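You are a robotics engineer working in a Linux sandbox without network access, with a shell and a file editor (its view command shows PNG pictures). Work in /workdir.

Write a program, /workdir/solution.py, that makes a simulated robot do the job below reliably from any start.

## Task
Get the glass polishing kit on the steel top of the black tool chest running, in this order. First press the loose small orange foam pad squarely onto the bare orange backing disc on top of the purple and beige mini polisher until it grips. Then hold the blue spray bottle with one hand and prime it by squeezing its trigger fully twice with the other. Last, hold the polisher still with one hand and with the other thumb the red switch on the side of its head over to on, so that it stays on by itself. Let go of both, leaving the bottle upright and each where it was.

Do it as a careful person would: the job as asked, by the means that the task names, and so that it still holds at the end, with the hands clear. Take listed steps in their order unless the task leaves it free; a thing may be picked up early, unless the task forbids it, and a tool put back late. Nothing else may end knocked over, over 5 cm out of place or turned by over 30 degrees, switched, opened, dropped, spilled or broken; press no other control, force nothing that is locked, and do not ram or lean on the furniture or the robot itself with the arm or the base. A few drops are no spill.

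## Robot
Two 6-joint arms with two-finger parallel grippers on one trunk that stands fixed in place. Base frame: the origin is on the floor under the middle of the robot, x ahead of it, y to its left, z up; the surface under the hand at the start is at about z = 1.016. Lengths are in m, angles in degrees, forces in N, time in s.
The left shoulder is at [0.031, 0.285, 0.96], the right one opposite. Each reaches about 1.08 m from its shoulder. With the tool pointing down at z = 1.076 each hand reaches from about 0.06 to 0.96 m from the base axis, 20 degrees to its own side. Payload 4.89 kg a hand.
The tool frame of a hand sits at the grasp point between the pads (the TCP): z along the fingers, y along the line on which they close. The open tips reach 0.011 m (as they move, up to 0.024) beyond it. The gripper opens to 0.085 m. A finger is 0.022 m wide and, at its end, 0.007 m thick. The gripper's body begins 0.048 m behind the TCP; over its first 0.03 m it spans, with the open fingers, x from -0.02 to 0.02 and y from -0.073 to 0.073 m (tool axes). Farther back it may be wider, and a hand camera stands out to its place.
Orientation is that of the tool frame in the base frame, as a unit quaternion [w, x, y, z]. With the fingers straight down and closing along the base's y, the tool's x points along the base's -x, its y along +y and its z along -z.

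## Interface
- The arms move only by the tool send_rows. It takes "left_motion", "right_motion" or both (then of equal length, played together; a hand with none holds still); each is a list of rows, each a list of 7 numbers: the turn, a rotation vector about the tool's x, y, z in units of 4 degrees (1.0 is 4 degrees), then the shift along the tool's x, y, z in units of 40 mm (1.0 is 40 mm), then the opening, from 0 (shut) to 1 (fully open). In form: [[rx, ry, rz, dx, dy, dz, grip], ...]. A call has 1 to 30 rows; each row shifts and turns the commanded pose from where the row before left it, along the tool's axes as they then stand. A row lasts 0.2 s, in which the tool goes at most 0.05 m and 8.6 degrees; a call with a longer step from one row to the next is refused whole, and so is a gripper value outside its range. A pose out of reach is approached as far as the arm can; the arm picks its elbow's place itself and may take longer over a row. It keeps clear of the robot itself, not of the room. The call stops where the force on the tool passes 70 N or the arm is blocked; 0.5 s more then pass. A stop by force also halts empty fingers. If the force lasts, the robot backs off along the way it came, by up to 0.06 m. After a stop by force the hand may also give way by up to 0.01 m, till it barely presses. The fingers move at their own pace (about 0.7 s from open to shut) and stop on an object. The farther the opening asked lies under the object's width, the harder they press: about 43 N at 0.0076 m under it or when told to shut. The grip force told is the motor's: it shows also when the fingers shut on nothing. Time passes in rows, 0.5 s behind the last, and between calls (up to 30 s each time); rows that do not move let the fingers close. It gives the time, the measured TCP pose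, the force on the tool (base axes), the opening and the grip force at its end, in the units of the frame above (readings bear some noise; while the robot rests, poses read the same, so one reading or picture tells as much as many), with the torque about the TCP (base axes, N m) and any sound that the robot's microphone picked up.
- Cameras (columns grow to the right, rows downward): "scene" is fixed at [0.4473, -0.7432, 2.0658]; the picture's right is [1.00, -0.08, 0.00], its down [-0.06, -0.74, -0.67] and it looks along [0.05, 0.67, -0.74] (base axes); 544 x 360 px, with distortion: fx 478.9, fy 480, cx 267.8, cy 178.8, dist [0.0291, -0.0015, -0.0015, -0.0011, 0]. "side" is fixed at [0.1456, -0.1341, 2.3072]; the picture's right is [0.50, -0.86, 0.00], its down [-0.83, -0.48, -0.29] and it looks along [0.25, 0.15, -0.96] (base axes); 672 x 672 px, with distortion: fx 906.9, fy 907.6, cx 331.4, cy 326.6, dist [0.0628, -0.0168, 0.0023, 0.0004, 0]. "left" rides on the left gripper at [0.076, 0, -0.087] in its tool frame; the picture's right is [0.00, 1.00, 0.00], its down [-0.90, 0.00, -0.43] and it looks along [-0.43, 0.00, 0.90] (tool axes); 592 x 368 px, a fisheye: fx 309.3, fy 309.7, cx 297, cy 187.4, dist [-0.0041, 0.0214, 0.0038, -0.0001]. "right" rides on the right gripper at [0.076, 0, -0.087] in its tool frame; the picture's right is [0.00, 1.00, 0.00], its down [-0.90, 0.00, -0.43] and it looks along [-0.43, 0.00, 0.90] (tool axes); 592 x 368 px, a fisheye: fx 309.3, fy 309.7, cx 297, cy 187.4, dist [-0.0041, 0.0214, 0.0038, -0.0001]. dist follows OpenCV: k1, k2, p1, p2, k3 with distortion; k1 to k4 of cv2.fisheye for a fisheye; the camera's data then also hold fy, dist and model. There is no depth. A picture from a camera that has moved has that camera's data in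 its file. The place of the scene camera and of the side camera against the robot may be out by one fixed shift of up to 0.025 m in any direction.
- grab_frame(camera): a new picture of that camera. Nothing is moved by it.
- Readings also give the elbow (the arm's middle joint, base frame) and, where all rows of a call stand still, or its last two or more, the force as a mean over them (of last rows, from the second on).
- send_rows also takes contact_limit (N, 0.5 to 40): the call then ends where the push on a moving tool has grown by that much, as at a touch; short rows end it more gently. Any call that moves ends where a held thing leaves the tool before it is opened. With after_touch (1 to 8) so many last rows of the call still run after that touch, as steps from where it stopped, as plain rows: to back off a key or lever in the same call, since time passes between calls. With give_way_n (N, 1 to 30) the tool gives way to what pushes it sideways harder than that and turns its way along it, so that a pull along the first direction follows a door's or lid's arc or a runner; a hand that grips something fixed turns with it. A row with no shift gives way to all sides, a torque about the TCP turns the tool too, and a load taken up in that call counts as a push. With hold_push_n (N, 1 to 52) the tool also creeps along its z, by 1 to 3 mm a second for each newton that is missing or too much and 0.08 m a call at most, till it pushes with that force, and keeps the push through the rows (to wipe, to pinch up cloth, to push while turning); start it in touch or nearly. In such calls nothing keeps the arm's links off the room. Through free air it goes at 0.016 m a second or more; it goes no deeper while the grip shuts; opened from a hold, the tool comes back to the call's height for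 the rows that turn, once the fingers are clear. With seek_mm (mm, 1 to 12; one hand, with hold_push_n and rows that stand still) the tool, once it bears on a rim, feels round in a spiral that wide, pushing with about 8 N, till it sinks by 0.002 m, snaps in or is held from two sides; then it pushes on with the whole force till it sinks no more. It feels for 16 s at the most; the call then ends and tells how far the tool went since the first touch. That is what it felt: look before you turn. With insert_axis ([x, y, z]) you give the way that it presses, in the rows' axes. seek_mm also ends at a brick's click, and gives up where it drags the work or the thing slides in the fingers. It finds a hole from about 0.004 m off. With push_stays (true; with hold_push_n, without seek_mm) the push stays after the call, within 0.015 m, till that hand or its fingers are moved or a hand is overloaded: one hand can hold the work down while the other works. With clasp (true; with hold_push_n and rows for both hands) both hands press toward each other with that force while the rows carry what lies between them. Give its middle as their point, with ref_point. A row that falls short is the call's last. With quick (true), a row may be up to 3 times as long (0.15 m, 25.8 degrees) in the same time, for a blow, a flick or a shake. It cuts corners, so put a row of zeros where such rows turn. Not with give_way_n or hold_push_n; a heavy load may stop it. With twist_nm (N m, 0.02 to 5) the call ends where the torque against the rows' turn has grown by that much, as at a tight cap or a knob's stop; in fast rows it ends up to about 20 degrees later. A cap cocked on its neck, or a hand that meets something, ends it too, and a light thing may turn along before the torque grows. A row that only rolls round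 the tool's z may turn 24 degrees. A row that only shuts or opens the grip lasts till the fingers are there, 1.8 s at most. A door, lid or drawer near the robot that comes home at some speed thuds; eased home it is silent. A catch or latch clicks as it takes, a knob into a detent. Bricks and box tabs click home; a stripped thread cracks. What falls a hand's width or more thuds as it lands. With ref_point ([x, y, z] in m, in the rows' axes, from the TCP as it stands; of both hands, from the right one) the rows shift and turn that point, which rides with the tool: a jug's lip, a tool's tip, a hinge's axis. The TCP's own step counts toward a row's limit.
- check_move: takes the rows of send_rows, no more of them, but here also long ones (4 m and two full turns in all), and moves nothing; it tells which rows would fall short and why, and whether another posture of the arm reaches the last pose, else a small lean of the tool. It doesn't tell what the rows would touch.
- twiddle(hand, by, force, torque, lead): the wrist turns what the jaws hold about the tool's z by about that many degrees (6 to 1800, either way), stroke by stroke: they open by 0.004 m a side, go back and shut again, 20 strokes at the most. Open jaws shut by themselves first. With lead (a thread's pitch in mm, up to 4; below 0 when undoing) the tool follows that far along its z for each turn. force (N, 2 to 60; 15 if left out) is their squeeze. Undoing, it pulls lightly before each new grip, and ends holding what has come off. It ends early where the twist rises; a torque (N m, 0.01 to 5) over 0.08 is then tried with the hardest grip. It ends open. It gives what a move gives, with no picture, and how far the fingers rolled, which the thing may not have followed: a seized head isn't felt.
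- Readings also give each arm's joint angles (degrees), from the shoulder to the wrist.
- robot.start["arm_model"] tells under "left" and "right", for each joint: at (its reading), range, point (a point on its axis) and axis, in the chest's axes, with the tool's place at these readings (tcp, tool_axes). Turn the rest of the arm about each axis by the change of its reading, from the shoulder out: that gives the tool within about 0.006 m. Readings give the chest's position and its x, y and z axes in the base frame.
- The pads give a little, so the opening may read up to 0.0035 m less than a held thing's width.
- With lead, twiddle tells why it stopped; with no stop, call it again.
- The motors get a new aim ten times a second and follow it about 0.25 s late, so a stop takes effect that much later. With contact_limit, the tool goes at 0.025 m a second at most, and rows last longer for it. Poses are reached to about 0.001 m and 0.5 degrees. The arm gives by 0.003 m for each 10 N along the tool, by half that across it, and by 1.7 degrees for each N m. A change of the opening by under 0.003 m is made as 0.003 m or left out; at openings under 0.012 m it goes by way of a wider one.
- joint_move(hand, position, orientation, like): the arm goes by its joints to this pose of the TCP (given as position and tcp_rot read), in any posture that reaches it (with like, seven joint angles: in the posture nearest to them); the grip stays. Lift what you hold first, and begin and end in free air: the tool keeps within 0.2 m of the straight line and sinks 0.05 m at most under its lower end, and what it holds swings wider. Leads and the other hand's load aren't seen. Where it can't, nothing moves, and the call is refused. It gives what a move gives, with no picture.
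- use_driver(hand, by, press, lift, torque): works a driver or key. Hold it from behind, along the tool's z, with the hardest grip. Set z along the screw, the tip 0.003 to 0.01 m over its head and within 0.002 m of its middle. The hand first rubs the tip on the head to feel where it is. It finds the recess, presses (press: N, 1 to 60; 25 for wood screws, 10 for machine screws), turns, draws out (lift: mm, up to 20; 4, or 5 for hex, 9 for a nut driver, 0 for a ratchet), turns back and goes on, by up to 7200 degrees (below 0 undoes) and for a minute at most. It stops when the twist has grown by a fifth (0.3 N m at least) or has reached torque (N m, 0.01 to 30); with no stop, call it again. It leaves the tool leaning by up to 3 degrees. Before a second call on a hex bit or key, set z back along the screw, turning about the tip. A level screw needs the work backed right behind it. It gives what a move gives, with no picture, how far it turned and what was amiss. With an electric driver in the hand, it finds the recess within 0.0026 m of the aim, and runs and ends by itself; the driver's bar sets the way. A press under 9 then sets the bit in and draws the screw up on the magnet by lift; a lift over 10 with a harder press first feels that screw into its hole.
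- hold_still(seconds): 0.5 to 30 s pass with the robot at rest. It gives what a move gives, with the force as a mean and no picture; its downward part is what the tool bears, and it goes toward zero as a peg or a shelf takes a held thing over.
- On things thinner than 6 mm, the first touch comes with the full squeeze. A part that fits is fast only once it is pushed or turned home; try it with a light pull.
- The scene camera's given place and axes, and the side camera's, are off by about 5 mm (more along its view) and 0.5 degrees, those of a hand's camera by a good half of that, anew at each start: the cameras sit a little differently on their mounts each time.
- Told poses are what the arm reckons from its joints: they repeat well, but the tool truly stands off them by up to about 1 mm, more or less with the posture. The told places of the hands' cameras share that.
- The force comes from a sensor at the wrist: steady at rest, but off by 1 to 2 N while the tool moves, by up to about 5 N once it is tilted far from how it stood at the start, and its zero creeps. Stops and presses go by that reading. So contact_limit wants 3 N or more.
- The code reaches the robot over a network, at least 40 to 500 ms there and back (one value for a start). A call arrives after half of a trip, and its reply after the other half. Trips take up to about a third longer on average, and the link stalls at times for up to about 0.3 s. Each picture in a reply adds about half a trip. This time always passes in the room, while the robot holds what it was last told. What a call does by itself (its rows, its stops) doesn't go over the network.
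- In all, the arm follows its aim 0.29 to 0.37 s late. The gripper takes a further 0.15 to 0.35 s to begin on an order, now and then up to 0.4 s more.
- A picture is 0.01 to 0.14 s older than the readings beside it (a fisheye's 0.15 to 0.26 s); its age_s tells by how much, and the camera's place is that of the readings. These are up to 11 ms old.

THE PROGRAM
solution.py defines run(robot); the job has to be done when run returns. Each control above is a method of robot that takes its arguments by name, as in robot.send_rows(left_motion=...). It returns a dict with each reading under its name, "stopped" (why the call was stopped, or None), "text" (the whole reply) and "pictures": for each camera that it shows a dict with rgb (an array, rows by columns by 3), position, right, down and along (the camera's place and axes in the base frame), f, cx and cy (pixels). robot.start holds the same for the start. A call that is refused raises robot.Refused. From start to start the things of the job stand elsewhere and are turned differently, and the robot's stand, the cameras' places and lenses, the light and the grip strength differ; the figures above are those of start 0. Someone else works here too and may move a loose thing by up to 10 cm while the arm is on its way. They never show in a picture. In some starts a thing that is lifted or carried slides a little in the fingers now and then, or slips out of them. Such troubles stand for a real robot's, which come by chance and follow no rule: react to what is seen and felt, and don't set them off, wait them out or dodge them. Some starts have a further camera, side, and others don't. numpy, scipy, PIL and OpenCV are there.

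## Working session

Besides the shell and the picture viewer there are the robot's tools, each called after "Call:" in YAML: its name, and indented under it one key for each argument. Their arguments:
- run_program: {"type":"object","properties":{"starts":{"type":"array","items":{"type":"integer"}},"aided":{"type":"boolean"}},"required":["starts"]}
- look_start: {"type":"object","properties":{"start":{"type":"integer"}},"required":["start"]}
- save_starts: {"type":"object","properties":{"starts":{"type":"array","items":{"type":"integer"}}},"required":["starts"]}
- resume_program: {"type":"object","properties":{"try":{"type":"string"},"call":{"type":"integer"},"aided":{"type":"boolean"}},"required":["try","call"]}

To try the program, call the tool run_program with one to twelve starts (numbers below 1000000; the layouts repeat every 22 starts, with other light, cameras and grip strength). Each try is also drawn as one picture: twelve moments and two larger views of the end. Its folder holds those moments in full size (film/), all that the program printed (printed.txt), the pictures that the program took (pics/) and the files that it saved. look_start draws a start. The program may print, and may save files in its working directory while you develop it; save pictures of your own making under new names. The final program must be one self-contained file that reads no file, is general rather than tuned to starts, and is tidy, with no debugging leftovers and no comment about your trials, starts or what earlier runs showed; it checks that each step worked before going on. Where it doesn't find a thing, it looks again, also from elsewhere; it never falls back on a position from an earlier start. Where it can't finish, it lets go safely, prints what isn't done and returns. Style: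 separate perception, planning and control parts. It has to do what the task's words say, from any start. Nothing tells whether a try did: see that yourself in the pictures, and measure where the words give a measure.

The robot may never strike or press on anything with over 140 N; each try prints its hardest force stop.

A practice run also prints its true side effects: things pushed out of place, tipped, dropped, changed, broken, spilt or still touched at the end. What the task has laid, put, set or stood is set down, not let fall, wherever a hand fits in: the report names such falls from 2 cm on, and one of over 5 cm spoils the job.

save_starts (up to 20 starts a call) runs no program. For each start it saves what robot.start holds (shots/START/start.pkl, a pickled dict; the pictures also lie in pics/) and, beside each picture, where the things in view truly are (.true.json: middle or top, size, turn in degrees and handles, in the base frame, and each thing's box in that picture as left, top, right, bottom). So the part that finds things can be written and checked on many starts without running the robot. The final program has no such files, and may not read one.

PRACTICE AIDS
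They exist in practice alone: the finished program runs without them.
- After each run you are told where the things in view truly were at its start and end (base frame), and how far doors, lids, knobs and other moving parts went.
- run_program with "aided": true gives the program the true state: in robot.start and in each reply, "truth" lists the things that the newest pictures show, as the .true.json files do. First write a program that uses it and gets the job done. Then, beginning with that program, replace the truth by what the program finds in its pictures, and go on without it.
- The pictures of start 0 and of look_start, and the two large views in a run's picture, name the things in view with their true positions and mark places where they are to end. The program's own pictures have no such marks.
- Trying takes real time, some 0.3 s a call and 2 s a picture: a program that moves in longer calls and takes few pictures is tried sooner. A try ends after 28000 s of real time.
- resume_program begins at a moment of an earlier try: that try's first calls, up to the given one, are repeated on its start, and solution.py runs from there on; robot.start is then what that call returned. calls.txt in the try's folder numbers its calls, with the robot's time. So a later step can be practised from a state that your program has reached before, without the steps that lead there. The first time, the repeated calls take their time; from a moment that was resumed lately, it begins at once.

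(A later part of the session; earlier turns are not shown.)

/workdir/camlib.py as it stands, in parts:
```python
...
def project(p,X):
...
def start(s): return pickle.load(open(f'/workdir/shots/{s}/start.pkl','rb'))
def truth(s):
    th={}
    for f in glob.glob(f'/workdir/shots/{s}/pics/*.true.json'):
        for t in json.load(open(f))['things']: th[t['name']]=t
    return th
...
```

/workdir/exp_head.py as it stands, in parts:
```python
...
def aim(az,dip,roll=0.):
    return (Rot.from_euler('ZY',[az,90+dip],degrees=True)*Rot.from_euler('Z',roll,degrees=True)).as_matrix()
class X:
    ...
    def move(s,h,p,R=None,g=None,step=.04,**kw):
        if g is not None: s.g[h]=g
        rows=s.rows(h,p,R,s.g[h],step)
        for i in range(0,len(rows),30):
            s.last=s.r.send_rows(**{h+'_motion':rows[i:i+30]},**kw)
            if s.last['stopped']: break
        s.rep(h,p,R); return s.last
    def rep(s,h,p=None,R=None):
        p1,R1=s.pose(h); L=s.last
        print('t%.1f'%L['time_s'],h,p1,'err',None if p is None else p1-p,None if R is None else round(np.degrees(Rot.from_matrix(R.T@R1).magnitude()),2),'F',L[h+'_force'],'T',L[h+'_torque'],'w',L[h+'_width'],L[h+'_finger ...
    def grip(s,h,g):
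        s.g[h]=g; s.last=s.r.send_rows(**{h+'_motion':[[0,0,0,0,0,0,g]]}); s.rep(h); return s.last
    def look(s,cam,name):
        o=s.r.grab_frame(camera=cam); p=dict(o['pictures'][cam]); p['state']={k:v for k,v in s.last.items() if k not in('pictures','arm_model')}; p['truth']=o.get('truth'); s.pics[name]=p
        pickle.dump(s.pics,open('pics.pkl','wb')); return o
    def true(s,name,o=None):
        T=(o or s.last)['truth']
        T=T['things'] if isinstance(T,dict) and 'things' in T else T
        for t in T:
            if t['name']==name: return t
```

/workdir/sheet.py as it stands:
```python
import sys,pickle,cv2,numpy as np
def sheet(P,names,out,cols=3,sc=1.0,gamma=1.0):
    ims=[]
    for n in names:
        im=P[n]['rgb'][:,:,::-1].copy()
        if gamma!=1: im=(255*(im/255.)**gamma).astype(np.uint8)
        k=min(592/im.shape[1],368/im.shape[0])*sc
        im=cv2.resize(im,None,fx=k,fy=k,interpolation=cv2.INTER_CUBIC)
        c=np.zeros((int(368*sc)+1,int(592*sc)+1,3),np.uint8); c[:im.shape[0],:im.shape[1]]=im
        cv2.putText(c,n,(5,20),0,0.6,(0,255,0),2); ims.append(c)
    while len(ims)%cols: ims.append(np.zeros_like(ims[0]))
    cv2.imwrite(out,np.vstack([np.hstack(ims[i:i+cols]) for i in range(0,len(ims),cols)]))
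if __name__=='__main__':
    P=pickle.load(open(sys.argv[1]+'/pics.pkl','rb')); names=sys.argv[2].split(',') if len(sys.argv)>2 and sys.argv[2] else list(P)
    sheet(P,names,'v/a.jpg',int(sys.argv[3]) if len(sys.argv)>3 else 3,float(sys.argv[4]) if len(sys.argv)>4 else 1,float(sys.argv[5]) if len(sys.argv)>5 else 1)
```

View /workdir/v/a.jpg

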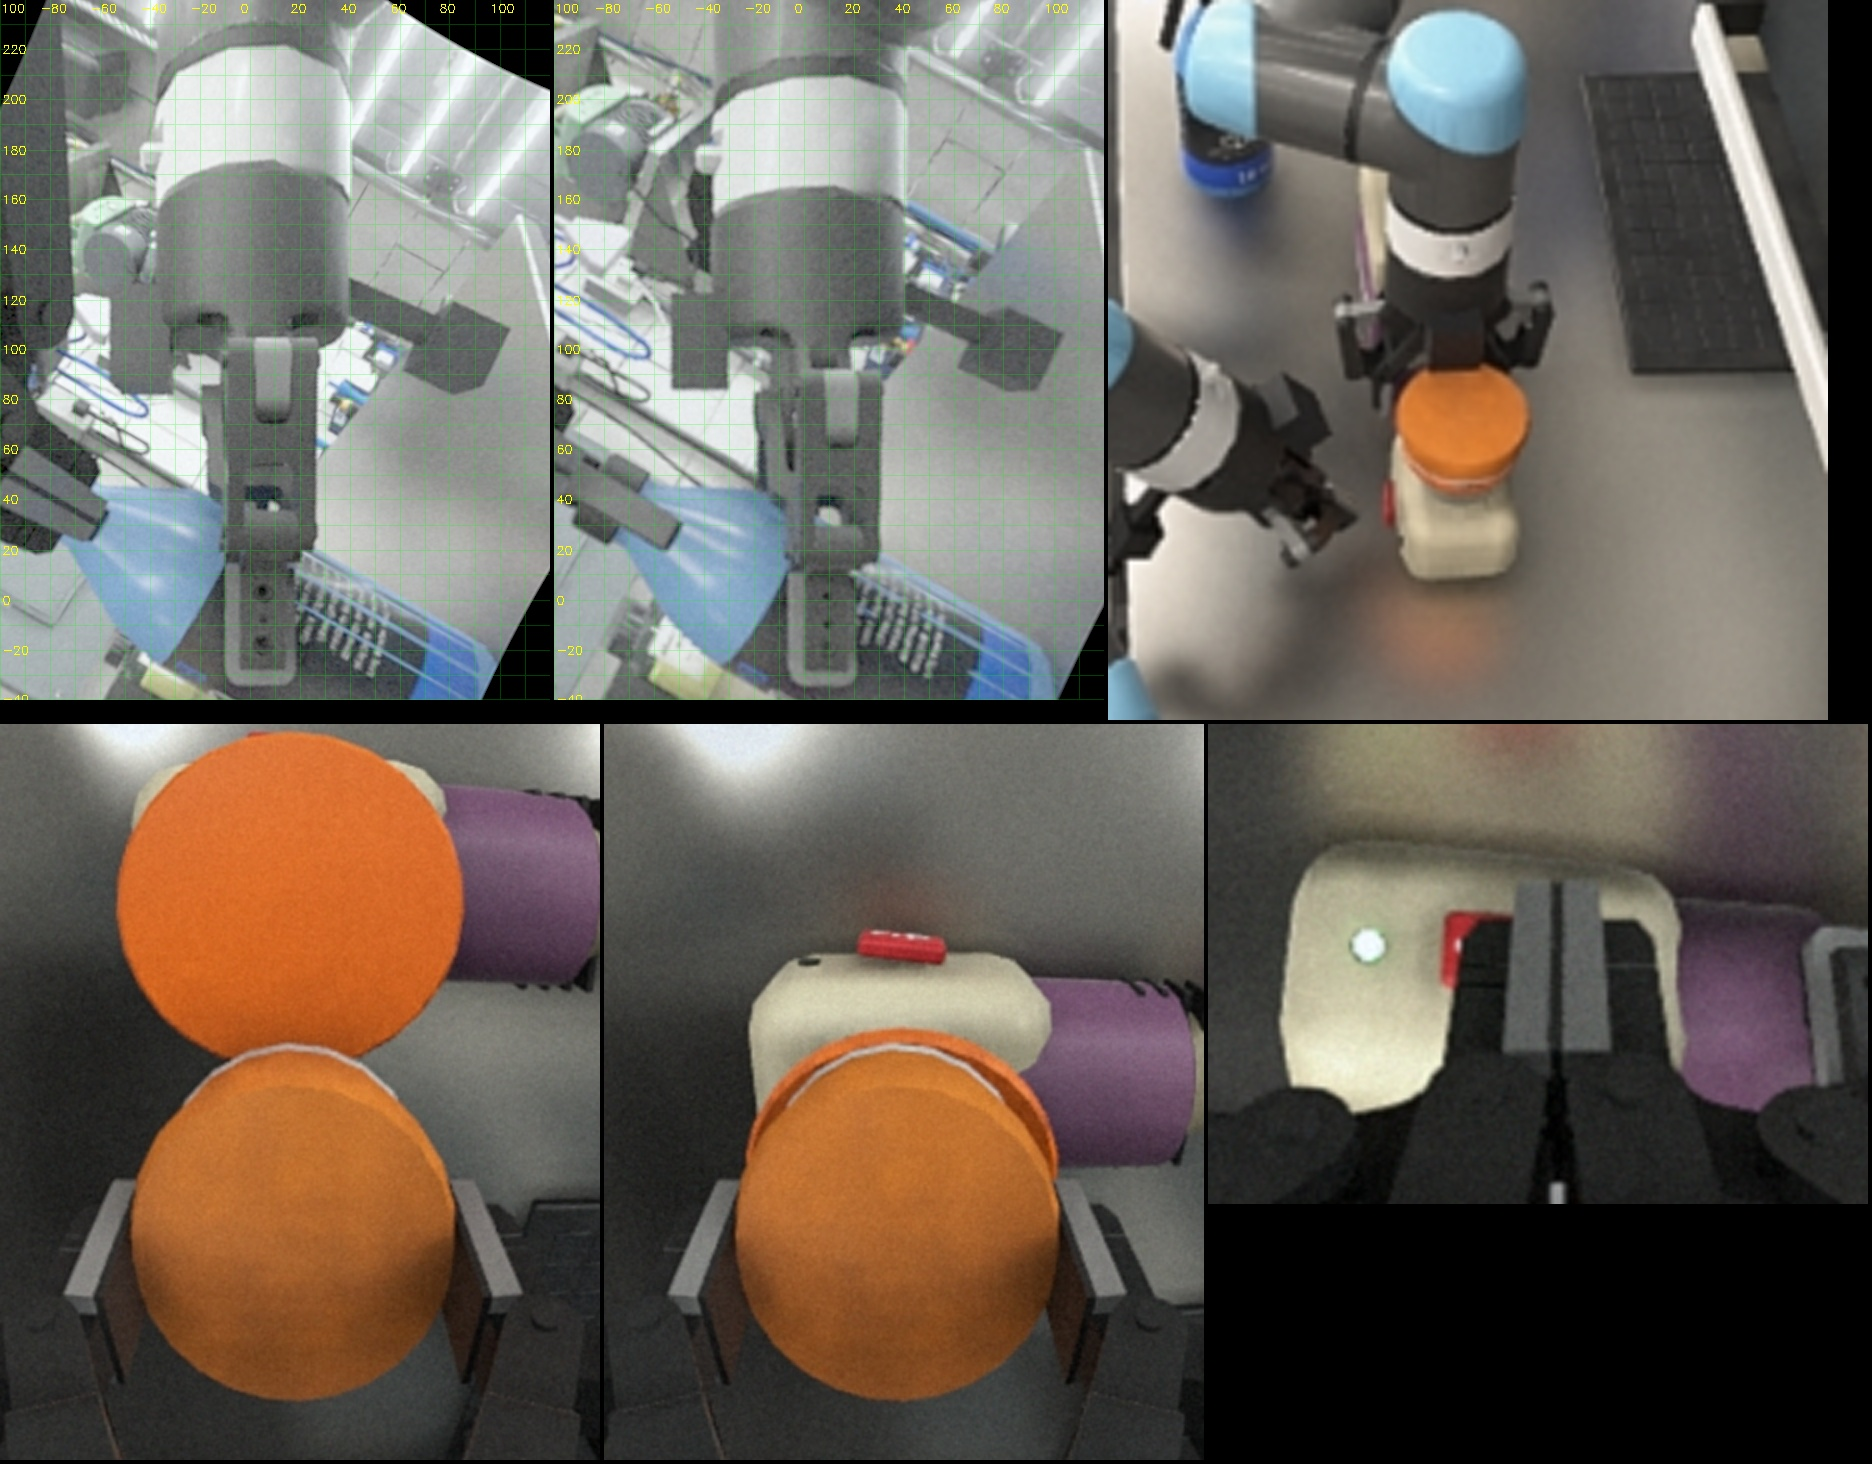

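Call:
resume_program:
  try: "runs/004_start0"
  call: 25
  aided: true

```text
start 0: the program ran to its end; ended at 82 s after 27 calls; force stops 0; side effects: small pad is still touched; picture: runs/005_start0/film.png
truly, at the start (base frame, m): mini polisher backing plate middle [0.6, -0.07, 1.108], turned to 0.0 degrees (shut 0.0, open 360.0); glass cleaner spray bottle middle [0.468, 0.251, 1.128], turned 35.0 degrees; spray trigger middle [0.44, 0.231, 1.192], turned to -0.0 degrees (shut 0.0, open 18.0); mini polisher middle [0.6, 0.03, 1.058], turned -90.0 degrees; mini polisher switch middle [0.559, -0.07, 1.046], turned to -7.0 degrees (shut -7.0, open 7.0); pack charge button middle [0.588, 0.151, 1.12], slid to -0.0 (shut 0.0, open 0.003); chest key middle [0.47, -0.259, 1.02], turned -90.0 degrees; battery pack two middle [0.6, 0.121, 1.088], turned -90.0 degrees; mini polisher speed dial middle [0.6, 0.191, 1.038], turned to 0.0 degrees (shut 0.0, open 135.0); chest lock knob middle [0.379, -0.035, 0.947], turned to 0.0 degrees (shut 0.0, open 90.0); small cutting pad middle [0.76, -0.2, 1.027], turned -90.0 degrees
truly, at the end (base frame, m): mini polisher backing plate middle [0.6, -0.07, 1.108], turned to 0.0 degrees (shut 0.0, open 360.0); glass cleaner spray bottle middle [0.468, 0.251, 1.128], turned 35.0 degrees; spray trigger middle [0.44, 0.231, 1.192], turned to -0.0 degrees (shut 0.0, open 18.0); mini polisher middle [0.6, 0.03, 1.058], turned -90.0 degrees; mini polisher switch middle [0.559, -0.07, 1.046], turned to -7.0 degrees (shut -7.0, open 7.0); small cutting pad middle [0.6, -0.07, 1.13], turned -88.0 degrees; battery pack two middle [0.6, 0.121, 1.088], turned -90.0 degrees; pack charge button middle [0.588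, 0.151, 1.12], slid to -0.0 (shut 0.0, open 0.003); chest key middle [0.47, -0.259, 1.02], turned -90.0 degrees; mini polisher speed dial middle [0.6, 0.191, 1.038], turned to 0.0 degrees (shut 0.0, open 135.0); chest lock knob middle [0.379, -0.035, 0.947], turned to 0.0 degrees (shut 0.0, open 90.0); tablet power key middle [0.868, 0.051, 1.028], slid to -0.0 (shut 0.0, open 0.003); wide top chest drawer middle [0.602, -0.038, 0.816], slid to 0.0 (shut 0.0, open 0.464); tablet with keyboard middle [0.853, 0.177, 1.02], turned -93.0 degrees; tablet screen middle [0.945, 0.172, 1.126], turned to 110.0 degrees (shut 0.0, open 115.0)
truly, parts that move: mini polisher backing plate turns from 0 (shut) to 360 (open) degrees: 0 at the start, 0 to 0 on the way, 0 at the end; spray trigger turns from 0 (shut) to 18 (open) degrees: -0 at the start, -0 to -0 on the way, -0 at the end; mini polisher switch turns from -7 (shut) to 7 (open) degrees: -7 at the start, -7 to -7 on the way, -7 at the end; pack charge button slides from 0 (shut) to 3 (open) mm: -0 at the start, -0 to -0 on the way, -0 at the end; mini polisher speed dial turns from 0 (shut) to 135 (open) degrees: 0 at the start, 0 to 0 on the way, 0 at the end; chest lock knob turns from 0 (shut) to 90 (open) degrees: 0 at the start, 0 to 0 on the way, 0 at the end; tablet power key slides from 0 (shut) to 3 (open) mm: -0 at the start, -0 to -0 on the way, -0 at the end; wide top chest drawer slides from 0 (shut) to 464 (open) mm: 0 at the start, 0 to 0 on the way, 0 at the end
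] err None None F [0.4, 0.1, 1.2] T [0.04, 0.03, -0.01] w 0.06 6.1 stop None pics [] {}
      -0.0015 [0.6, -0.07, 1.126] [1.115, 1.138] [0.6, 0.03, 1.058] []
t61.4 right [ 0.5996 -0.0702  1.1376] err None None F [0.3, -0.3, 2.9] T [0.08, 0.03, 0.0] w 0.06 6.2 stop None pics [] {}
      -0.0008 [0.6, -0.07, 1.126] [1.114, 1.138] [0.6, 0.03, 1.058] []
t63.3 right [ 0.5996 -0.0702  1.1376] err None None F [-0.1, 0.0, 3.1] T [0.05, -0.02, 0.0] w 0.06 5.8 stop None pics [] {}
      -0.0008 [0.6, -0.07, 1.126] [1.115, 1.138] [0.6, 0.03, 1.058] []
t65.2 right [ 0.5996 -0.0702  1.1376] err None None F [0.3, -0.1, 4.9] T [0.06, 0.03, 0.0] w 0.06 6.5 stop None pics [] {}
      -0.0008 [0.6, -0.07, 1.126] [1.114, 1.138] [0.6, 0.03, 1.058] []
t67.1 right [ 0.5995 -0.0701  1.1375] err None None F [0.0, 0.0, 7.1] T [0.03, 0.01, 0.0] w 0.0604 7.5 stop None pics [] {}
      -0.0008 [0.6, -0.07, 1.126] [1.114, 1.138] [0.6, 0.03, 1.058] []
t69.0 right [ 0.5995 -0.0701  1.1373] err None None F [0.2, -0.2, 8.8] T [0.03, 0.02, 0.0] w 0.0604 7.7 stop None pics [] {}
      -0.0008 [0.6, -0.07, 1.126] [1.114, 1.137] [0.6, 0.03, 1.058] []
PULL after 8
t70.8 right [ 0.5996 -0.0701  1.1375] err None None F [0.1, 0.0, 1.0] T [0.01, -0.01, 0.0] w 0.06 6.2 stop None pics [] {}
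      0.00414 [0.6, -0.07, 1.126] [1.115, 1.138] [0.6, 0.03, 1.058] []
t72.7 right [ 0.5999 -0.0698  1.1385] err None None F [0.1, 0.1, 0.4] T [-0.01, 0.01, 0.0] w 0.06 5.6 stop None pics [] {}
      0.001 [0.6, -0.07, 1.127] [1.115, 1.139] [0.6, 0.03, 1.058] []
t74.6 right [ 0.5997 -0.07    1.1377] err None None F [0.1, 0.0, 0.6] T [0.01, 0.01, -0.01] w 0.06 6.1 stop None pics [] {}
      -0.0015 [0.6, -0.07, 1.126] [1.115, 1.138] [0.6, 0.03, 1.058] []
t76.5 right [ 0.5998 -0.07    1.1384] err None None F [0.0, 0.0, 0.5] T [0.01, 0.01, 0.02] w 0.06 5.7 stop None pics [] {}
      0.001 [0.6, -0.07, 1.127] [1.115, 1.139] [0.6, 0.03, 1.058] []
t78.4 right [ 0.5999 -0.07    1.1393] err None None F [0.1, 0.1, 0.2] T [-0.02, 0.03, 0.01] w 0.06 5.1 stop None pics [] {}
      0.001 [0.6, -0.07, 1.128] [1.116, 1.14] [0.6, 0.03, 1.058] []
t80.3 right [ 0.5998 -0.0701  1.1402] err None None F [0.1, -0.2, 0.6] T [0.03, 0.02, -0.01] w 0.06 5.8 stop None pics [] {}
      0.001 [0.6, -0.07, 1.129] [1.117, 1.141] [0.6, 0.03, 1.058] []
t82.2 right [ 0.5999 -0.0703  1.1411] err None None F [-0.3, 0.3, 0.5] T [-0.04, -0.03, -0.02] w 0.06 5.2 stop None pics [] {}
      0.001 [0.6, -0.07, 1.13] [1.118, 1.141] [0.6, 0.03, 1.058] []
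```

```bash
cd /workdir; d=$(ls -d runs/* | tail -1); echo $d; sed -e "s/pics \[\] {}//; s/err None None//" $d/printed.txt | cut -c1-200
```

```text
runs/005_start0
t33.1 right [ 0.5996 -0.0704  1.1394]  F [1.1, 1.0, 0.7] T [0.02, 0.01, -0.01] w 0.06 6.4 stop None 
      -0.004 [0.6, -0.07, 1.128] [1.116, 1.14] [0.6, 0.03, 1.058] []
t35.0 right [ 0.5997 -0.0701  1.1383]  F [0.5, -0.3, 0.9] T [0.1, 0.04, 0.01] w 0.06 5.6 stop None 
      -0.0008 [0.6, -0.07, 1.127] [1.115, 1.138] [0.6, 0.03, 1.058] []
t36.9 right [ 0.5997 -0.0703  1.1378]  F [0.7, -0.3, 1.8] T [0.08, 0.1, -0.01] w 0.06 6.1 stop None 
      -0.0008 [0.6, -0.07, 1.126] [1.114, 1.138] [0.6, 0.03, 1.058] []
t38.7 right [ 0.5996 -0.0703  1.1377]  F [0.7, -0.4, 3.3] T [0.09, 0.11, 0.0] w 0.06 6.0 stop None 
      -0.0008 [0.6, -0.07, 1.126] [1.114, 1.138] [0.6, 0.03, 1.058] []
PULL after 2.5
t40.6 right [ 0.5998 -0.0703  1.139 ]  F [0.4, -0.5, 0.6] T [0.07, 0.05, 0.0] w 0.06 5.8 stop None 
      0.00249 [0.6, -0.07, 1.127] [1.116, 1.139] [0.6, 0.03, 1.058] []
t42.5 right [ 0.5998 -0.0702  1.1398]  F [-0.2, -0.6, 0.3] T [0.08, -0.01, -0.01] w 0.06 6.1 stop None 
      0.001 [0.6, -0.07, 1.128] [1.117, 1.14] [0.6, 0.03, 1.058] []
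t44.4 right [ 0.5997 -0.0704  1.1389]  F [0.2, -0.3, 0.5] T [0.04, 0.04, 0.0] w 0.06 5.7 stop None 
      -0.0015 [0.6, -0.07, 1.127] [1.116, 1.139] [0.6, 0.03, 1.058] []
t46.3 right [ 0.5999 -0.0702  1.1378]  F [0.1, -0.4, 0.2] T [0.06, 0.0, 0.02] w 0.06 5.7 stop None 
      -0.0008 [0.6, -0.07, 1.126] [1.115, 1.138] [0.6, 0.03, 1.058] []
t48.2 right [ 0.5999 -0.0702  1.1375]  F [0.2, -0.2, 2.7] T [0.06, 0.03, 0.01] w 0.06 6.2 stop None 
      -0.0008 [0.6, -0.07, 1.126] [1.114, 1.138] [0.6, 0.03, 1.058] []
t50.1 right [ 0.5999 -0.0702  1.1375]  F [0.2, -0.3, 3.2] T [0.09, 0.02, 0.01] w 0.06 7.2 stop None 
      -0.0008 [0.6, -0.07, 1.126] [1.114, 1.138] [0.6, 0.03, 1.058] []
t52.0 right [ 0.5999 -0.0702  1.1375]  F [0.1, -0.4, 5.0] T [0.08, 0.01, 0.02] w 0.06 6.9 stop None 
      -0.0008 [0.6, -0.07, 1.126] [1.114, 1.138] [0.6, 0.03, 1.058] []
t53.9 right [ 0.5998 -0.0702  1.1374]  F [0.0, -0.4, 7.3] T [0.07, 0.01, 0.01] w 0.0604 7.0 stop None 
      -0.0008 [0.6, -0.07, 1.126] [1.114, 1.138] [0.6, 0.03, 1.058] []
PULL after 5
t55.8 right [ 0.5998 -0.0703  1.1385]  F [0.3, -0.2, 0.3] T [0.02, 0.02, 0.02] w 0.06 5.9 stop None 
      0.0036899999999999997 [0.6, -0.07, 1.127] [1.115, 1.139] [0.6, 0.03, 1.058] []
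t57.6 right [ 0.5999 -0.0704  1.1394]  F [-0.4, -0.1, 0.3] T [0.03, -0.07, 0.02] w 0.06 5.4 stop None 
      0.001 [0.6, -0.07, 1.128] [1.116, 1.14] [0.6, 0.03, 1.058] []
t59.5 right [ 0.5996 -0.0702  1.1377]  F [0.4, 0.1, 1.2] T [0.04, 0.03, -0.01] w 0.06 6.1 stop None 
      -0.0015 [0.6, -0.07, 1.126] [1.115, 1.138] [0.6, 0.03, 1.058] []
t61.4 right [ 0.5996 -0.0702  1.1376]  F [0.3, -0.3, 2.9] T [0.08, 0.03, 0.0] w 0.06 6.2 stop None 
      -0.0008 [0.6, -0.07, 1.126] [1.114, 1.138] [0.6, 0.03, 1.058] []
t63.3 right [ 0.5996 -0.0702  1.1376]  F [-0.1, 0.0, 3.1] T [0.05, -0.02, 0.0] w 0.06 5.8 stop None 
      -0.0008 [0.6, -0.07, 1.126] [1.115, 1.138] [0.6, 0.03, 1.058] []
t65.2 right [ 0.5996 -0.0702  1.1376]  F [0.3, -0.1, 4.9] T [0.06, 0.03, 0.0] w 0.06 6.5 stop None 
      -0.0008 [0.6, -0.07, 1.126] [1.114, 1.138] [0.6, 0.03, 1.058] []
t67.1 right [ 0.5995 -0.0701  1.1375]  F [0.0, 0.0, 7.1] T [0.03, 0.01, 0.0] w 0.0604 7.5 stop None 
      -0.0008 [0.6, -0.07, 1.126] [1.114, 1.138] [0.6, 0.03, 1.058] []
t69.0 right [ 0.5995 -0.0701  1.1373]  F [0.2, -0.2, 8.8] T [0.03, 0.02, 0.0] w 0.0604 7.7 stop None 
      -0.0008 [0.6, -0.07, 1.126] [1.114, 1.137] [0.6, 0.03, 1.058] []
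PULL after 8
t70.8 right [ 0.5996 -0.0701  1.1375]  F [0.1, 0.0, 1.0] T [0.01, -0.01, 0.0] w 0.06 6.2 stop None 
      0.00414 [0.6, -0.07, 1.126] [1.115, 1.138] [0.6, 0.03, 1.058] []
t72.7 right [ 0.5999 -0.0698  1.1385]  F [0.1, 0.1, 0.4] T [-0.01, 0.01, 0.0] w 0.06 5.6 stop None 
      0.001 [0.6, -0.07, 1.127] [1.115, 1.139] [0.6, 0.03, 1.058] []
t74.6 right [ 0.5997 -0.07    1.1377]  F [0.1, 0.0, 0.6] T [0.01, 0.01, -0.01] w 0.06 6.1 stop None 
      -0.0015 [0.6, -0.07, 1.126] [1.115, 1.138] [0.6, 0.03, 1.058] []
t76.5 right [ 0.5998 -0.07    1.1384]  F [0.0, 0.0, 0.5] T [0.01, 0.01, 0.02] w 0.06 5.7 stop None 
      0.001 [0.6, -0.07, 1.127] [1.115, 1.139] [0.6, 0.03, 1.058] []
t78.4 right [ 0.5999 -0.07    1.1393]  F [0.1, 0.1, 0.2] T [-0.02, 0.03, 0.01] w 0.06 5.1 stop None 
      0.001 [0.6, -0.07, 1.128] [1.116, 1.14] [0.6, 0.03, 1.058] []
t80.3 right [ 0.5998 -0.0701  1.1402]  F [0.1, -0.2, 0.6] T [0.03, 0.02, -0.01] w 0.06 5.8 stop None 
      0.001 [0.6, -0.07, 1.129] [1.117, 1.141] [0.6, 0.03, 1.058] []
t82.2 right [ 0.5999 -0.0703  1.1411]  F [-0.3, 0.3, 0.5] T [-0.04, -0.03, -0.02] w 0.06 5.2 stop None 
      0.001 [0.6, -0.07, 1.13] [1.118, 1.141] [0.6, 0.03, 1.058] []
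```

```bash
cd /workdir; cat exp_head.py - > solution.py <<'E'
T0=1.016
def run(robot):
    x=X(robot); x.g['right']=.058/.085
    D=aim(0,90); disc=np.array([.6,-.07,T0])
    def rel(dz,n=1,**kw):
        x.last=robot.send_rows(right_motion=[[0,0,0,0,0,-dz/.04/n,x.g['right']]]*n+([] if kw else [[0,0,0,0,0,0,x.g['right']]]*2),**kw); x.rep('right'); print('     ',dz,x.true('small cutting pad')['centre'],x.true('small cutting pad')['foot_top_z'],x.true('mini polisher backing plate')['centre'],[l for l in x.last['text'].split('\n') if 'heard' in l])
        return x.last['right_force'][2]
    rel(-.012,12,contact_limit=3)
    x.grip('right',1.); x.move('right',disc+(0,0,.155),D); x.look('right','placed')
    for F in (12,20,30):
        x.move('right',disc+(0,0,.155),D); x.grip('right',0.); x.move('right',disc+(0,0,.149),D)
        rel(-.02,16,contact_limit=F); rel(0)
        if F==12: x.look('right','press')
        rel(.02); x.grip('right',1.); x.move('right',disc+(0,0,.123),D); x.move('right',disc+(0,0,.123),D); x.grip('right',.064/.085); f0=rel(0)
        for i in range(4):
            f=rel(.001)
            if f<-3: break
        rel(-.001*(i+1)); x.grip('right',1.)
        if f<-2: print('ATTACHED',F); break
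    x.move('right',disc+(0,0,.16),D); x.look('right','after')
    x.move('right',disc+(-.12,-.1,.2),aim(10,60))
    RH=Rot.from_euler('X',-10,degrees=True).as_matrix()@aim(-90,90); H=disc+(0,.084,.040); print(RH)
    x.move('left',H+(-.05,0.08,.29),RH)
    x.move('left',H-RH[:,2]*.11,RH); x.look('left','hold_hi')
    x.move('left',H,RH,step=.015); x.grip('left',.05/.085); x.look('right','hold'); x.look('scene','hold_s')
E
```

```text
(no output)
```

Call:
resume_program:
  try: "runs/004_start0"
  call: 25
  aided: true

```text
start 0: the program ran to its end; ended at 105 s after 49 calls; force stops 0; side effects: mini polisher is still touched; picture: runs/006_start0/film.png
truly, at the start (base frame, m): mini polisher backing plate middle [0.6, -0.07, 1.108], turned to 0.0 degrees (shut 0.0, open 360.0); glass cleaner spray bottle middle [0.468, 0.251, 1.128], turned 35.0 degrees; spray trigger middle [0.44, 0.231, 1.192], turned to -0.0 degrees (shut 0.0, open 18.0); mini polisher middle [0.6, 0.03, 1.058], turned -90.0 degrees; mini polisher switch middle [0.559, -0.07, 1.046], turned to -7.0 degrees (shut -7.0, open 7.0); pack charge button middle [0.588, 0.151, 1.12], slid to -0.0 (shut 0.0, open 0.003); chest key middle [0.47, -0.259, 1.02], turned -90.0 degrees; battery pack two middle [0.6, 0.121, 1.088], turned -90.0 degrees; mini polisher speed dial middle [0.6, 0.191, 1.038], turned to 0.0 degrees (shut 0.0, open 135.0); chest lock knob middle [0.379, -0.035, 0.947], turned to 0.0 degrees (shut 0.0, open 90.0); small cutting pad middle [0.76, -0.2, 1.027], turned -90.0 degrees
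truly, at the end (base frame, m): mini polisher backing plate middle [0.6, -0.07, 1.108], turned to 0.2 degrees (shut 0.0, open 360.0); glass cleaner spray bottle middle [0.468, 0.251, 1.128], turned 35.0 degrees; spray trigger middle [0.44, 0.231, 1.192], turned to -0.0 degrees (shut 0.0, open 18.0); mini polisher middle [0.6, 0.03, 1.058], turned -90.0 degrees; mini polisher switch middle [0.559, -0.07, 1.046], turned to -7.0 degrees (shut -7.0, open 7.0); small cutting pad middle [0.6, -0.07, 1.125], turned -87.0 degrees; battery pack two middle [0.6, 0.121, 1.088], turned -90.0 degrees; pack charge button middle [0.588, 0.151, 1.12], slid to -0.0 (shut 0.0, open 0.003); mini polisher speed dial middle [0.6, 0.191, 1.038], turned to 0.0 degrees (shut 0.0, open 135.0); chest key middle [0.47, -0.259, 1.02], turned -90.0 degrees; wide top chest drawer middle [0.602, -0.038, 0.816], slid to 0.0 (shut 0.0, open 0.464); chest lock knob middle [0.379, -0.035, 0.947], turned to 0.0 degrees (shut 0.0, open 90.0); tablet power key middle [0.868, 0.051, 1.028], slid to -0.0 (shut 0.0, open 0.003); tablet with keyboard middle [0.853, 0.177, 1.02], turned -93.0 degrees; tablet screen middle [0.945, 0.172, 1.126], turned to 110.0 degrees (shut 0.0, open 115.0)
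truly, parts that move: mini polisher backing plate turns from 0 (shut) to 360 (open) degrees: 0 at the start, 0 to 0.2 on the way, 0.2 at the end; spray trigger turns from 0 (shut) to 18 (open) degrees: -0 at the start, -0 to -0 on the way, -0 at the end; mini polisher switch turns from -7 (shut) to 7 (open) degrees: -7 at the start, -7 to -7 on the way, -7 at the end; pack charge button slides from 0 (shut) to 3 (open) mm: -0 at the start, -0 to -0 on the way, -0 at the end; mini polisher speed dial turns from 0 (shut) to 135 (open) degrees: 0 at the start, 0 to 0 on the way, 0 at the end; chest lock knob turns from 0 (shut) to 90 (open) degrees: 0 at the start, 0 to 0 on the way, 0 at the end; tablet power key slides from 0 (shut) to 3 (open) mm: -0 at the start, -0 to -0 on the way, -0 at the end; wide top chest drawer slides from 0 (shut) to 464 (open) mm: 0 at the start, 0 to 0 on the way, 0 at the end
0.0703  1.1385] err [ 0.0007 -0.0003 -0.0005] 0.26 F [-0.3, -0.3, 0.6] T [0.06, -0.04, 0.0] w 0.0852 0.1 stop None pics [] {}
t80.5 right [ 0.6005 -0.0702  1.1407] err None None F [-0.3, 0.0, 5.5] T [0.14, 0.0, -0.01] w 0.0655 4.0 stop None pics [] {}
t82.0 right [ 0.6006 -0.0702  1.1406] err None None F [-0.1, -0.1, 5.3] T [0.16, 0.03, 0.0] w 0.0655 4.2 stop None pics [] {}
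      0 [0.6, -0.07, 1.125] [1.113, 1.136] [0.6, -0.07, 1.108] []
t83.5 right [ 0.6006 -0.0702  1.1407] err None None F [0.3, -0.5, 3.4] T [0.15, 0.0, -0.01] w 0.0655 3.9 stop None pics [] {}
      0.001 [0.6, -0.07, 1.125] [1.113, 1.136] [0.6, -0.07, 1.108] []
t85.0 right [ 0.6006 -0.0701  1.1407] err None None F [0.1, -0.6, 0.8] T [0.12, 0.02, -0.01] w 0.0655 2.7 stop None pics [] {}
      0.001 [0.6, -0.07, 1.125] [1.113, 1.136] [0.6, -0.07, 1.108] []
t86.5 right [ 0.6006 -0.0701  1.1407] err None None F [-0.3, -0.6, -2.2] T [0.12, 0.0, -0.01] w 0.0653 2.0 stop None pics [] {}
      0.001 [0.6, -0.07, 1.125] [1.113, 1.136] [0.6, -0.07, 1.108] []
t88.0 right [ 0.6006 -0.0701  1.1412] err None None F [-0.4, -0.7, -4.2] T [0.12, 0.0, 0.0] w 0.0653 1.7 stop None pics [] {}
      0.001 [0.6, -0.07, 1.125] [1.113, 1.136] [0.6, -0.07, 1.108] []
t89.5 right [ 0.6006 -0.0701  1.1411] err None None F [-0.6, -1.0, 3.4] T [0.11, 0.02, 0.01] w 0.0655 4.0 stop None pics [] {}
      -0.004 [0.6, -0.07, 1.125] [1.113, 1.136] [0.6, -0.07, 1.108] []
t90.9 right [ 0.6006 -0.0698  1.1394] err None None F [0.0, -0.2, 1.0] T [0.03, 0.01, -0.01] w 0.0852 0.0 stop None pics [] {}
ATTACHED 20
t92.1 right [ 0.6001 -0.0703  1.175 ] err [ 0.0001 -0.0003 -0.001 ] 0.26 F [0.1, -0.1, 0.7] T [0.02, 0.01, -0.02] w 0.0852 0.0 stop None pics [] {}
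t94.3 right [ 0.48   -0.1705  1.216 ] err [ 0.     -0.0005  0.    ] 0.44 F [2.3, 1.4, 1.2] T [-0.18, 0.4, -0.06] w 0.0852 0.1 stop None pics [] {}
[[-0.      1.      0.    ]
 [ 0.9848  0.     -0.1736]
 [-0.1736 -0.     -0.9848]]
t97.6 left [0.5493 0.0932 1.3451] err [-0.0007 -0.0008 -0.0009] 0.26 F [-0.1, -0.3, -0.4] T [0.01, -0.01, 0.0] w 0.0852 0.0 stop None pics [] {}
t99.5 left [0.6005 0.0342 1.165 ] err [0.0005 0.0011 0.0007] 0.32 F [0.5, -0.2, -0.3] T [0.0, 0.06, -0.01] w 0.0852 0.0 stop None pics [] {}
t102.3 left [0.6005 0.0139 1.0557] err [ 0.0005 -0.0001 -0.0003] 0.26 F [-0.3, -0.2, 0.0] T [0.02, -0.05, 0.01] w 0.0852 0.1 stop None pics [] {}
t104.0 left [0.6003 0.0139 1.0558] err None None F [3.2, -2.7, 0.1] T [0.3, 0.33, 0.02] w 0.0616 42.4 stop None pics [] {}
```

```bash
cd /workdir; d=$(ls -d runs/* | tail -1); echo $d; sed -e "s/pics \[\] {}//; s/err None None//" $d/printed.txt | cut -c1-170; python3 sheet.py $d "" 3 1 0.8
```

```text
runs/006_start0
t33.7 right [ 0.6    -0.07    1.1378]  F [0.2, -0.2, 1.1] T [0.05, 0.02, 0.0] w 0.06 5.5 stop stopped in row 9 (right hand): the force on the tool changed by as much as w
      -0.012 [0.6, -0.07, 1.126] [1.115, 1.138] [0.6, -0.07, 1.108] []
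t35.4 right [ 0.6    -0.07    1.1379]  F [0.2, -0.5, 0.5] T [0.07, 0.02, 0.0] w 0.0852 0.0 stop None 
t36.5 right [ 0.5999 -0.0705  1.1704] err [-0.0001 -0.0005 -0.0006] 0.11 F [0.0, -0.6, 0.2] T [0.07, 0.01, 0.0] w 0.0852 0.0 stop None 
t37.9 right [ 0.5999 -0.0705  1.1717] err [-0.0001 -0.0005  0.0007] 0.34 F [0.2, 0.0, 0.1] T [0.0, 0.04, -0.04] w 0.0852 0.1 stop None 
t40.0 right [ 0.5999 -0.0705  1.1717]  F [0.3, -0.3, 0.0] T [0.05, 0.06, -0.04] w 0.0 33.0 stop None 
t41.1 right [ 0.5999 -0.0695  1.1641] err [-0.0001  0.0005 -0.0009] 0.26 F [-0.3, -0.2, 0.9] T [0.02, -0.02, 0.01] w 0.0 34.0 stop None 
t43.9 right [ 0.5998 -0.0693  1.1612]  F [0.0, -0.5, 1.4] T [0.07, -0.04, -0.01] w 0.0 32.5 stop stopped in row 10 (right hand): the force on the tool changed by as much 
      -0.02 [0.6, -0.07, 1.126] [1.115, 1.138] [0.6, -0.07, 1.108] []
t45.4 right [ 0.5998 -0.0693  1.1612]  F [-0.2, -0.4, 1.1] T [0.06, -0.04, -0.01] w 0.0 33.1 stop None 
      0 [0.6, -0.07, 1.126] [1.115, 1.138] [0.6, -0.07, 1.108] []
t47.2 right [ 0.5996 -0.0694  1.1803]  F [-0.4, -0.6, 0.4] T [0.08, -0.05, -0.01] w 0.0 34.0 stop None 
      0.02 [0.6, -0.07, 1.126] [1.115, 1.138] [0.6, -0.07, 1.108] []
t49.3 right [ 0.5997 -0.0694  1.1803]  F [-0.2, -0.6, 0.4] T [0.07, -0.03, -0.01] w 0.0852 0.2 stop None 
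t50.6 right [ 0.5999 -0.0704  1.1397] err [-0.0001 -0.0004  0.0007] 0.34 F [0.1, -0.4, 1.3] T [0.05, 0.02, 0.01] w 0.0852 0.0 stop None 
t51.7 right [ 0.6    -0.0695  1.1387] err [ 0.      0.0005 -0.0003] 0.23 F [0.0, -0.6, 0.9] T [0.09, 0.0, 0.01] w 0.0852 0.0 stop None 
t53.2 right [ 0.6002 -0.07    1.1394]  F [0.2, -0.5, 3.1] T [0.06, 0.01, -0.01] w 0.0653 4.0 stop None 
t54.7 right [ 0.6002 -0.07    1.1394]  F [0.0, -0.4, 3.3] T [0.07, 0.0, 0.0] w 0.0653 3.4 stop None 
      0 [0.6, -0.07, 1.126] [1.115, 1.138] [0.6, -0.07, 1.108] []
t56.2 right [ 0.6002 -0.07    1.1395]  F [-0.1, -0.2, 1.1] T [0.05, -0.01, -0.01] w 0.0653 2.9 stop None 
      0.001 [0.6, -0.07, 1.126] [1.115, 1.138] [0.6, -0.07, 1.108] []
t57.7 right [ 0.6001 -0.0697  1.1405]  F [0.1, -0.5, 0.6] T [0.08, 0.02, -0.01] w 0.0653 3.2 stop None 
      0.001 [0.6, -0.07, 1.127] [1.116, 1.139] [0.6, -0.07, 1.108] []
t59.2 right [ 0.6001 -0.0697  1.1416]  F [0.1, -0.4, 0.2] T [0.07, 0.03, -0.03] w 0.0653 2.6 stop None 
      0.001 [0.6, -0.07, 1.128] [1.116, 1.139] [0.6, -0.07, 1.108] []
t60.7 right [ 0.6    -0.0699  1.1425]  F [0.2, -0.2, 0.0] T [0.03, 0.02, -0.01] w 0.0653 3.1 stop None 
      0.001 [0.6, -0.07, 1.129] [1.117, 1.14] [0.6, -0.07, 1.108] []
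t62.2 right [ 0.6002 -0.07    1.1395]  F [0.6, 0.3, 2.7] T [-0.02, 0.04, 0.0] w 0.0653 3.5 stop None 
      -0.004 [0.6, -0.07, 1.126] [1.115, 1.138] [0.6, -0.07, 1.108] []
t63.7 right [ 0.6004 -0.0698  1.1385]  F [-0.1, 0.3, 0.9] T [-0.04, -0.02, 0.0] w 0.0848 0.0 stop None 
t64.8 right [ 0.5994 -0.0696  1.1711] err [-0.0006  0.0004  0.0001] 0.23 F [0.1, 0.2, 0.8] T [-0.02, 0.04, -0.01] w 0.0848 0.0 stop None 
t66.9 right [ 0.5994 -0.0697  1.1712]  F [0.0, -0.1, 0.7] T [0.02, 0.01, -0.02] w 0.0 34.5 stop None 
t68.0 right [ 0.6001 -0.0698  1.1651] err [0.0001 0.0002 0.0001] 0.23 F [-0.1, -0.1, 1.1] T [0.02, -0.01, -0.02] w 0.0 34.8 stop None 
t71.6 right [ 0.6001 -0.0697  1.1601]  F [-1.3, 0.0, 3.0] T [0.0, 0.06, 0.01] w 0.0 34.1 stop stopped in row 14 (right hand): the force on the tool changed by as much as 
      -0.02 [0.6, -0.07, 1.125] [1.113, 1.136] [0.6, -0.07, 1.108] ['heard: snap']
t73.1 right [ 0.6005 -0.0698  1.1601]  F [-0.2, 0.1, 1.0] T [0.01, -0.03, 0.01] w 0.0 34.0 stop None 
      0 [0.6, -0.07, 1.125] [1.113, 1.136] [0.6, -0.07, 1.108] []
t74.6 right [ 0.6003 -0.07    1.18  ]  F [-0.2, 0.2, 0.2] T [-0.03, -0.04, -0.03] w 0.0 34.7 stop None 
      0.02 [0.6, -0.07, 1.125] [1.113, 1.136] [0.6, -0.07, 1.108] []
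t76.7 right [ 0.6003 -0.0701  1.18  ]  F [-0.3, 0.2, 0.5] T [-0.04, -0.05, -0.01] w 0.0852 0.1 stop None 
t77.9 right [ 0.5991 -0.07    1.1396] err [-0.0009  0.      0.0006] 0.41 F [-0.1, -0.3, 1.0] T [0.05, -0.02, 0.0] w 0.0852 0.1 stop None 
t79.0 right [ 0.6007 -0.0703  1.1385] err [ 0.0007 -0.0003 -0.0005] 0.26 F [-0.3, -0.3, 0.6] T [0.06, -0.04, 0.0] w 0.0852 0.1 stop None 
t80.5 right [ 0.6005 -0.0702  1.1407]  F [-0.3, 0.0, 5.5] T [0.14, 0.0, -0.01] w 0.0655 4.0 stop None 
t82.0 right [ 0.6006 -0.0702  1.1406]  F [-0.1, -0.1, 5.3] T [0.16, 0.03, 0.0] w 0.0655 4.2 stop None 
      0 [0.6, -0.07, 1.125] [1.113, 1.136] [0.6, -0.07, 1.108] []
t83.5 right [ 0.6006 -0.0702  1.1407]  F [0.3, -0.5, 3.4] T [0.15, 0.0, -0.01] w 0.0655 3.9 stop None 
      0.001 [0.6, -0.07, 1.125] [1.113, 1.136] [0.6, -0.07, 1.108] []
t85.0 right [ 0.6006 -0.0701  1.1407]  F [0.1, -0.6, 0.8] T [0.12, 0.02, -0.01] w 0.0655 2.7 stop None 
      0.001 [0.6, -0.07, 1.125] [1.113, 1.136] [0.6, -0.07, 1.108] []
t86.5 right [ 0.6006 -0.0701  1.1407]  F [-0.3, -0.6, -2.2] T [0.12, 0.0, -0.01] w 0.0653 2.0 stop None 
      0.001 [0.6, -0.07, 1.125] [1.113, 1.136] [0.6, -0.07, 1.108] []
t88.0 right [ 0.6006 -0.0701  1.1412]  F [-0.4, -0.7, -4.2] T [0.12, 0.0, 0.0] w 0.0653 1.7 stop None 
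      0.001 [0.6, -0.07, 1.125] [1.113, 1.136] [0.6, -0.07, 1.108] []
t89.5 right [ 0.6006 -0.0701  1.1411]  F [-0.6, -1.0, 3.4] T [0.11, 0.02, 0.01] w 0.0655 4.0 stop None 
      -0.004 [0.6, -0.07, 1.125] [1.113, 1.136] [0.6, -0.07, 1.108] []
t90.9 right [ 0.6006 -0.0698  1.1394]  F [0.0, -0.2, 1.0] T [0.03, 0.01, -0.01] w 0.0852 0.0 stop None 
ATTACHED 20
t92.1 right [ 0.6001 -0.0703  1.175 ] err [ 0.0001 -0.0003 -0.001 ] 0.26 F [0.1, -0.1, 0.7] T [0.02, 0.01, -0.02] w 0.0852 0.0 stop None 
t94.3 right [ 0.48   -0.1705  1.216 ] err [ 0.     -0.0005  0.    ] 0.44 F [2.3, 1.4, 1.2] T [-0.18, 0.4, -0.06] w 0.0852 0.1 stop None 
[[-0.      1.      0.    ]
 [ 0.9848  0.     -0.1736]
 [-0.1736 -0.     -0.9848]]
t97.6 left [0.5493 0.0932 1.3451] err [-0.0007 -0.0008 -0.0009] 0.26 F [-0.1, -0.3, -0.4] T [0.01, -0.01, 0.0] w 0.0852 0.0 stop None 
t99.5 left [0.6005 0.0342 1.165 ] err [0.0005 0.0011 0.0007] 0.32 F [0.5, -0.2, -0.3] T [0.0, 0.06, -0.01] w 0.0852 0.0 stop None 
t102.3 left [0.6005 0.0139 1.0557] err [ 0.0005 -0.0001 -0.0003] 0.26 F [-0.3, -0.2, 0.0] T [0.02, -0.05, 0.01] w 0.0852 0.1 stop None 
t104.0 left [0.6003 0.0139 1.0558]  F [3.2, -2.7, 0.1] T [0.3, 0.33, 0.02] w 0.0616 42.4 stop None 
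```

View /workdir/v/a.jpg

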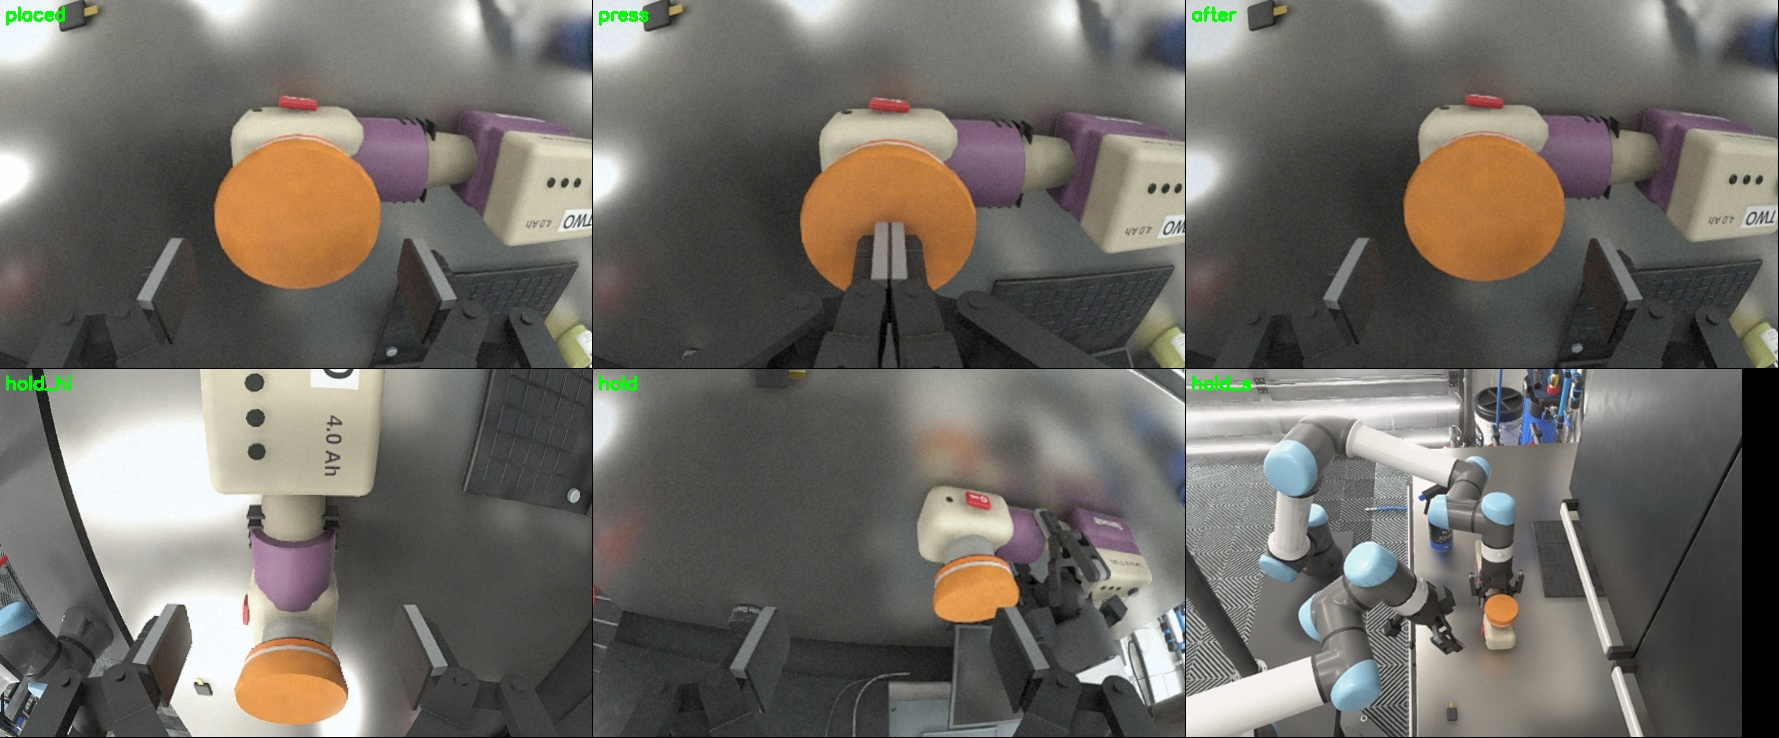

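```bash
cd /workdir; cat > colstat.py <<'E'
from camlib import *
np.set_printoptions(precision=2,suppress=True,linewidth=200)
def wb(rgb):
    im=cv2.GaussianBlur(rgb.astype(np.float32),(0,0),0.8); v=im.max(2); s=(v-im.min(2))/(v+1)
    g=im[(s<.25)&(v>40)&(v<235)]; gain=np.median(g.mean(1,keepdims=True)/g,0)
    return im*gain.astype(np.float32),gain
rows={}
for s in range(22):
    d=start(s); t=truth(s); D=np.array(t['mini polisher backing plate']['centre']); D[2]=1.016
    b=t['glass cleaner spray bottle']; y=np.radians(b['yaw']); f=-np.array([np.cos(y),np.sin(y),0]); B=np.array(b['centre'])-.0075*f; B[2]=1.016
    for cam,p in d['pictures'].items():
        im,gain=wb(p['rgb']); hsv=cv2.cvtColor(im/255,cv2.COLOR_RGB2HSV); rows.setdefault('gain',[]).append(gain)
        for n,X,h0,dh,smin in [('disc',D+(0,0,.099),22,20,.4),('pad',D+(.16,-.13,.023),28,20,.4),('grip',D+(0,.07,.045),305,40,.2),('batt',D+(0,.19,.1),45,30,.08),('body',B+(0,0,.135),210,25,.3),('noz',B+f*.059+(0,0,.214),228,14,.5),('rock',D+(-.045,0,.03),355,15,.5)]:
            u,v=project(p,X)[0]; r=int(p['f']*.02/np.linalg.norm(X-p['position']))+3
            if not(r<u<im.shape[1]-r and r<v<im.shape[0]-r): continue
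            w=hsv[int(v)-r:int(v)+r,int(u)-r:int(u)+r].reshape(-1,3).copy(); w[:,0]=(w[:,0]-h0+180)%360-180
            k=(abs(w[:,0])<dh)&(w[:,1]>smin)&(w[:,2]>.15)
            if k.mean()>(.4 if n not in('noz','rock') else .04): m=np.median(w[k],0); m[0]+=h0; rows.setdefault(n,[]).append(m)
for n,r in rows.items():
    r=np.array(r); print(n,len(r),[np.percentile(r[:,i],[0,5,50,95,100]) for i in range(3)])
E
python3 colstat.py
```

```text
gain 88 [array([0.93, 0.95, 0.98, 1.02, 1.04]), array([0.97, 0.98, 0.99, 1.  , 1.  ]), array([0.98, 0.99, 1.03, 1.07, 1.09])]
disc 64 [array([20.22, 21.27, 24.98, 29.88, 32.56]), array([0.49, 0.59, 0.7 , 0.81, 0.88]), array([0.7 , 0.82, 0.95, 0.99, 1.02])]
pad 58 [array([24.98, 25.93, 28.18, 34.37, 37.98]), array([0.52, 0.58, 0.69, 0.74, 0.75]), array([0.66, 0.79, 0.93, 0.98, 1.02])]
batt 46 [array([34.63, 40.37, 45.22, 61.42, 65.03]), array([0.09, 0.1 , 0.14, 0.17, 0.19]), array([0.53, 0.75, 0.93, 0.99, 1.02])]
body 57 [array([198.75, 206.11, 213.08, 215.76, 216.81]), array([0.37, 0.4 , 0.51, 0.54, 0.55]), array([0.37, 0.48, 0.8 , 1.  , 1.05])]
grip 59 [array([302.36, 304.47, 311.85, 315.23, 319.86]), array([0.23, 0.24, 0.27, 0.29, 0.3 ]), array([0.39, 0.42, 0.6 , 0.74, 0.89])]
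noz 49 [array([215.34, 216.22, 224.33, 226.57, 227.29]), array([0.52, 0.54, 0.61, 0.7 , 0.77]), array([0.46, 0.52, 0.66, 0.91, 0.98])]
rock 52 [array([357.66, 358.21, 359.71, 361.6 , 362.29]), array([0.56, 0.58, 0.61, 0.64, 0.66]), array([0.54, 0.62, 0.78, 0.92, 0.95])]
```

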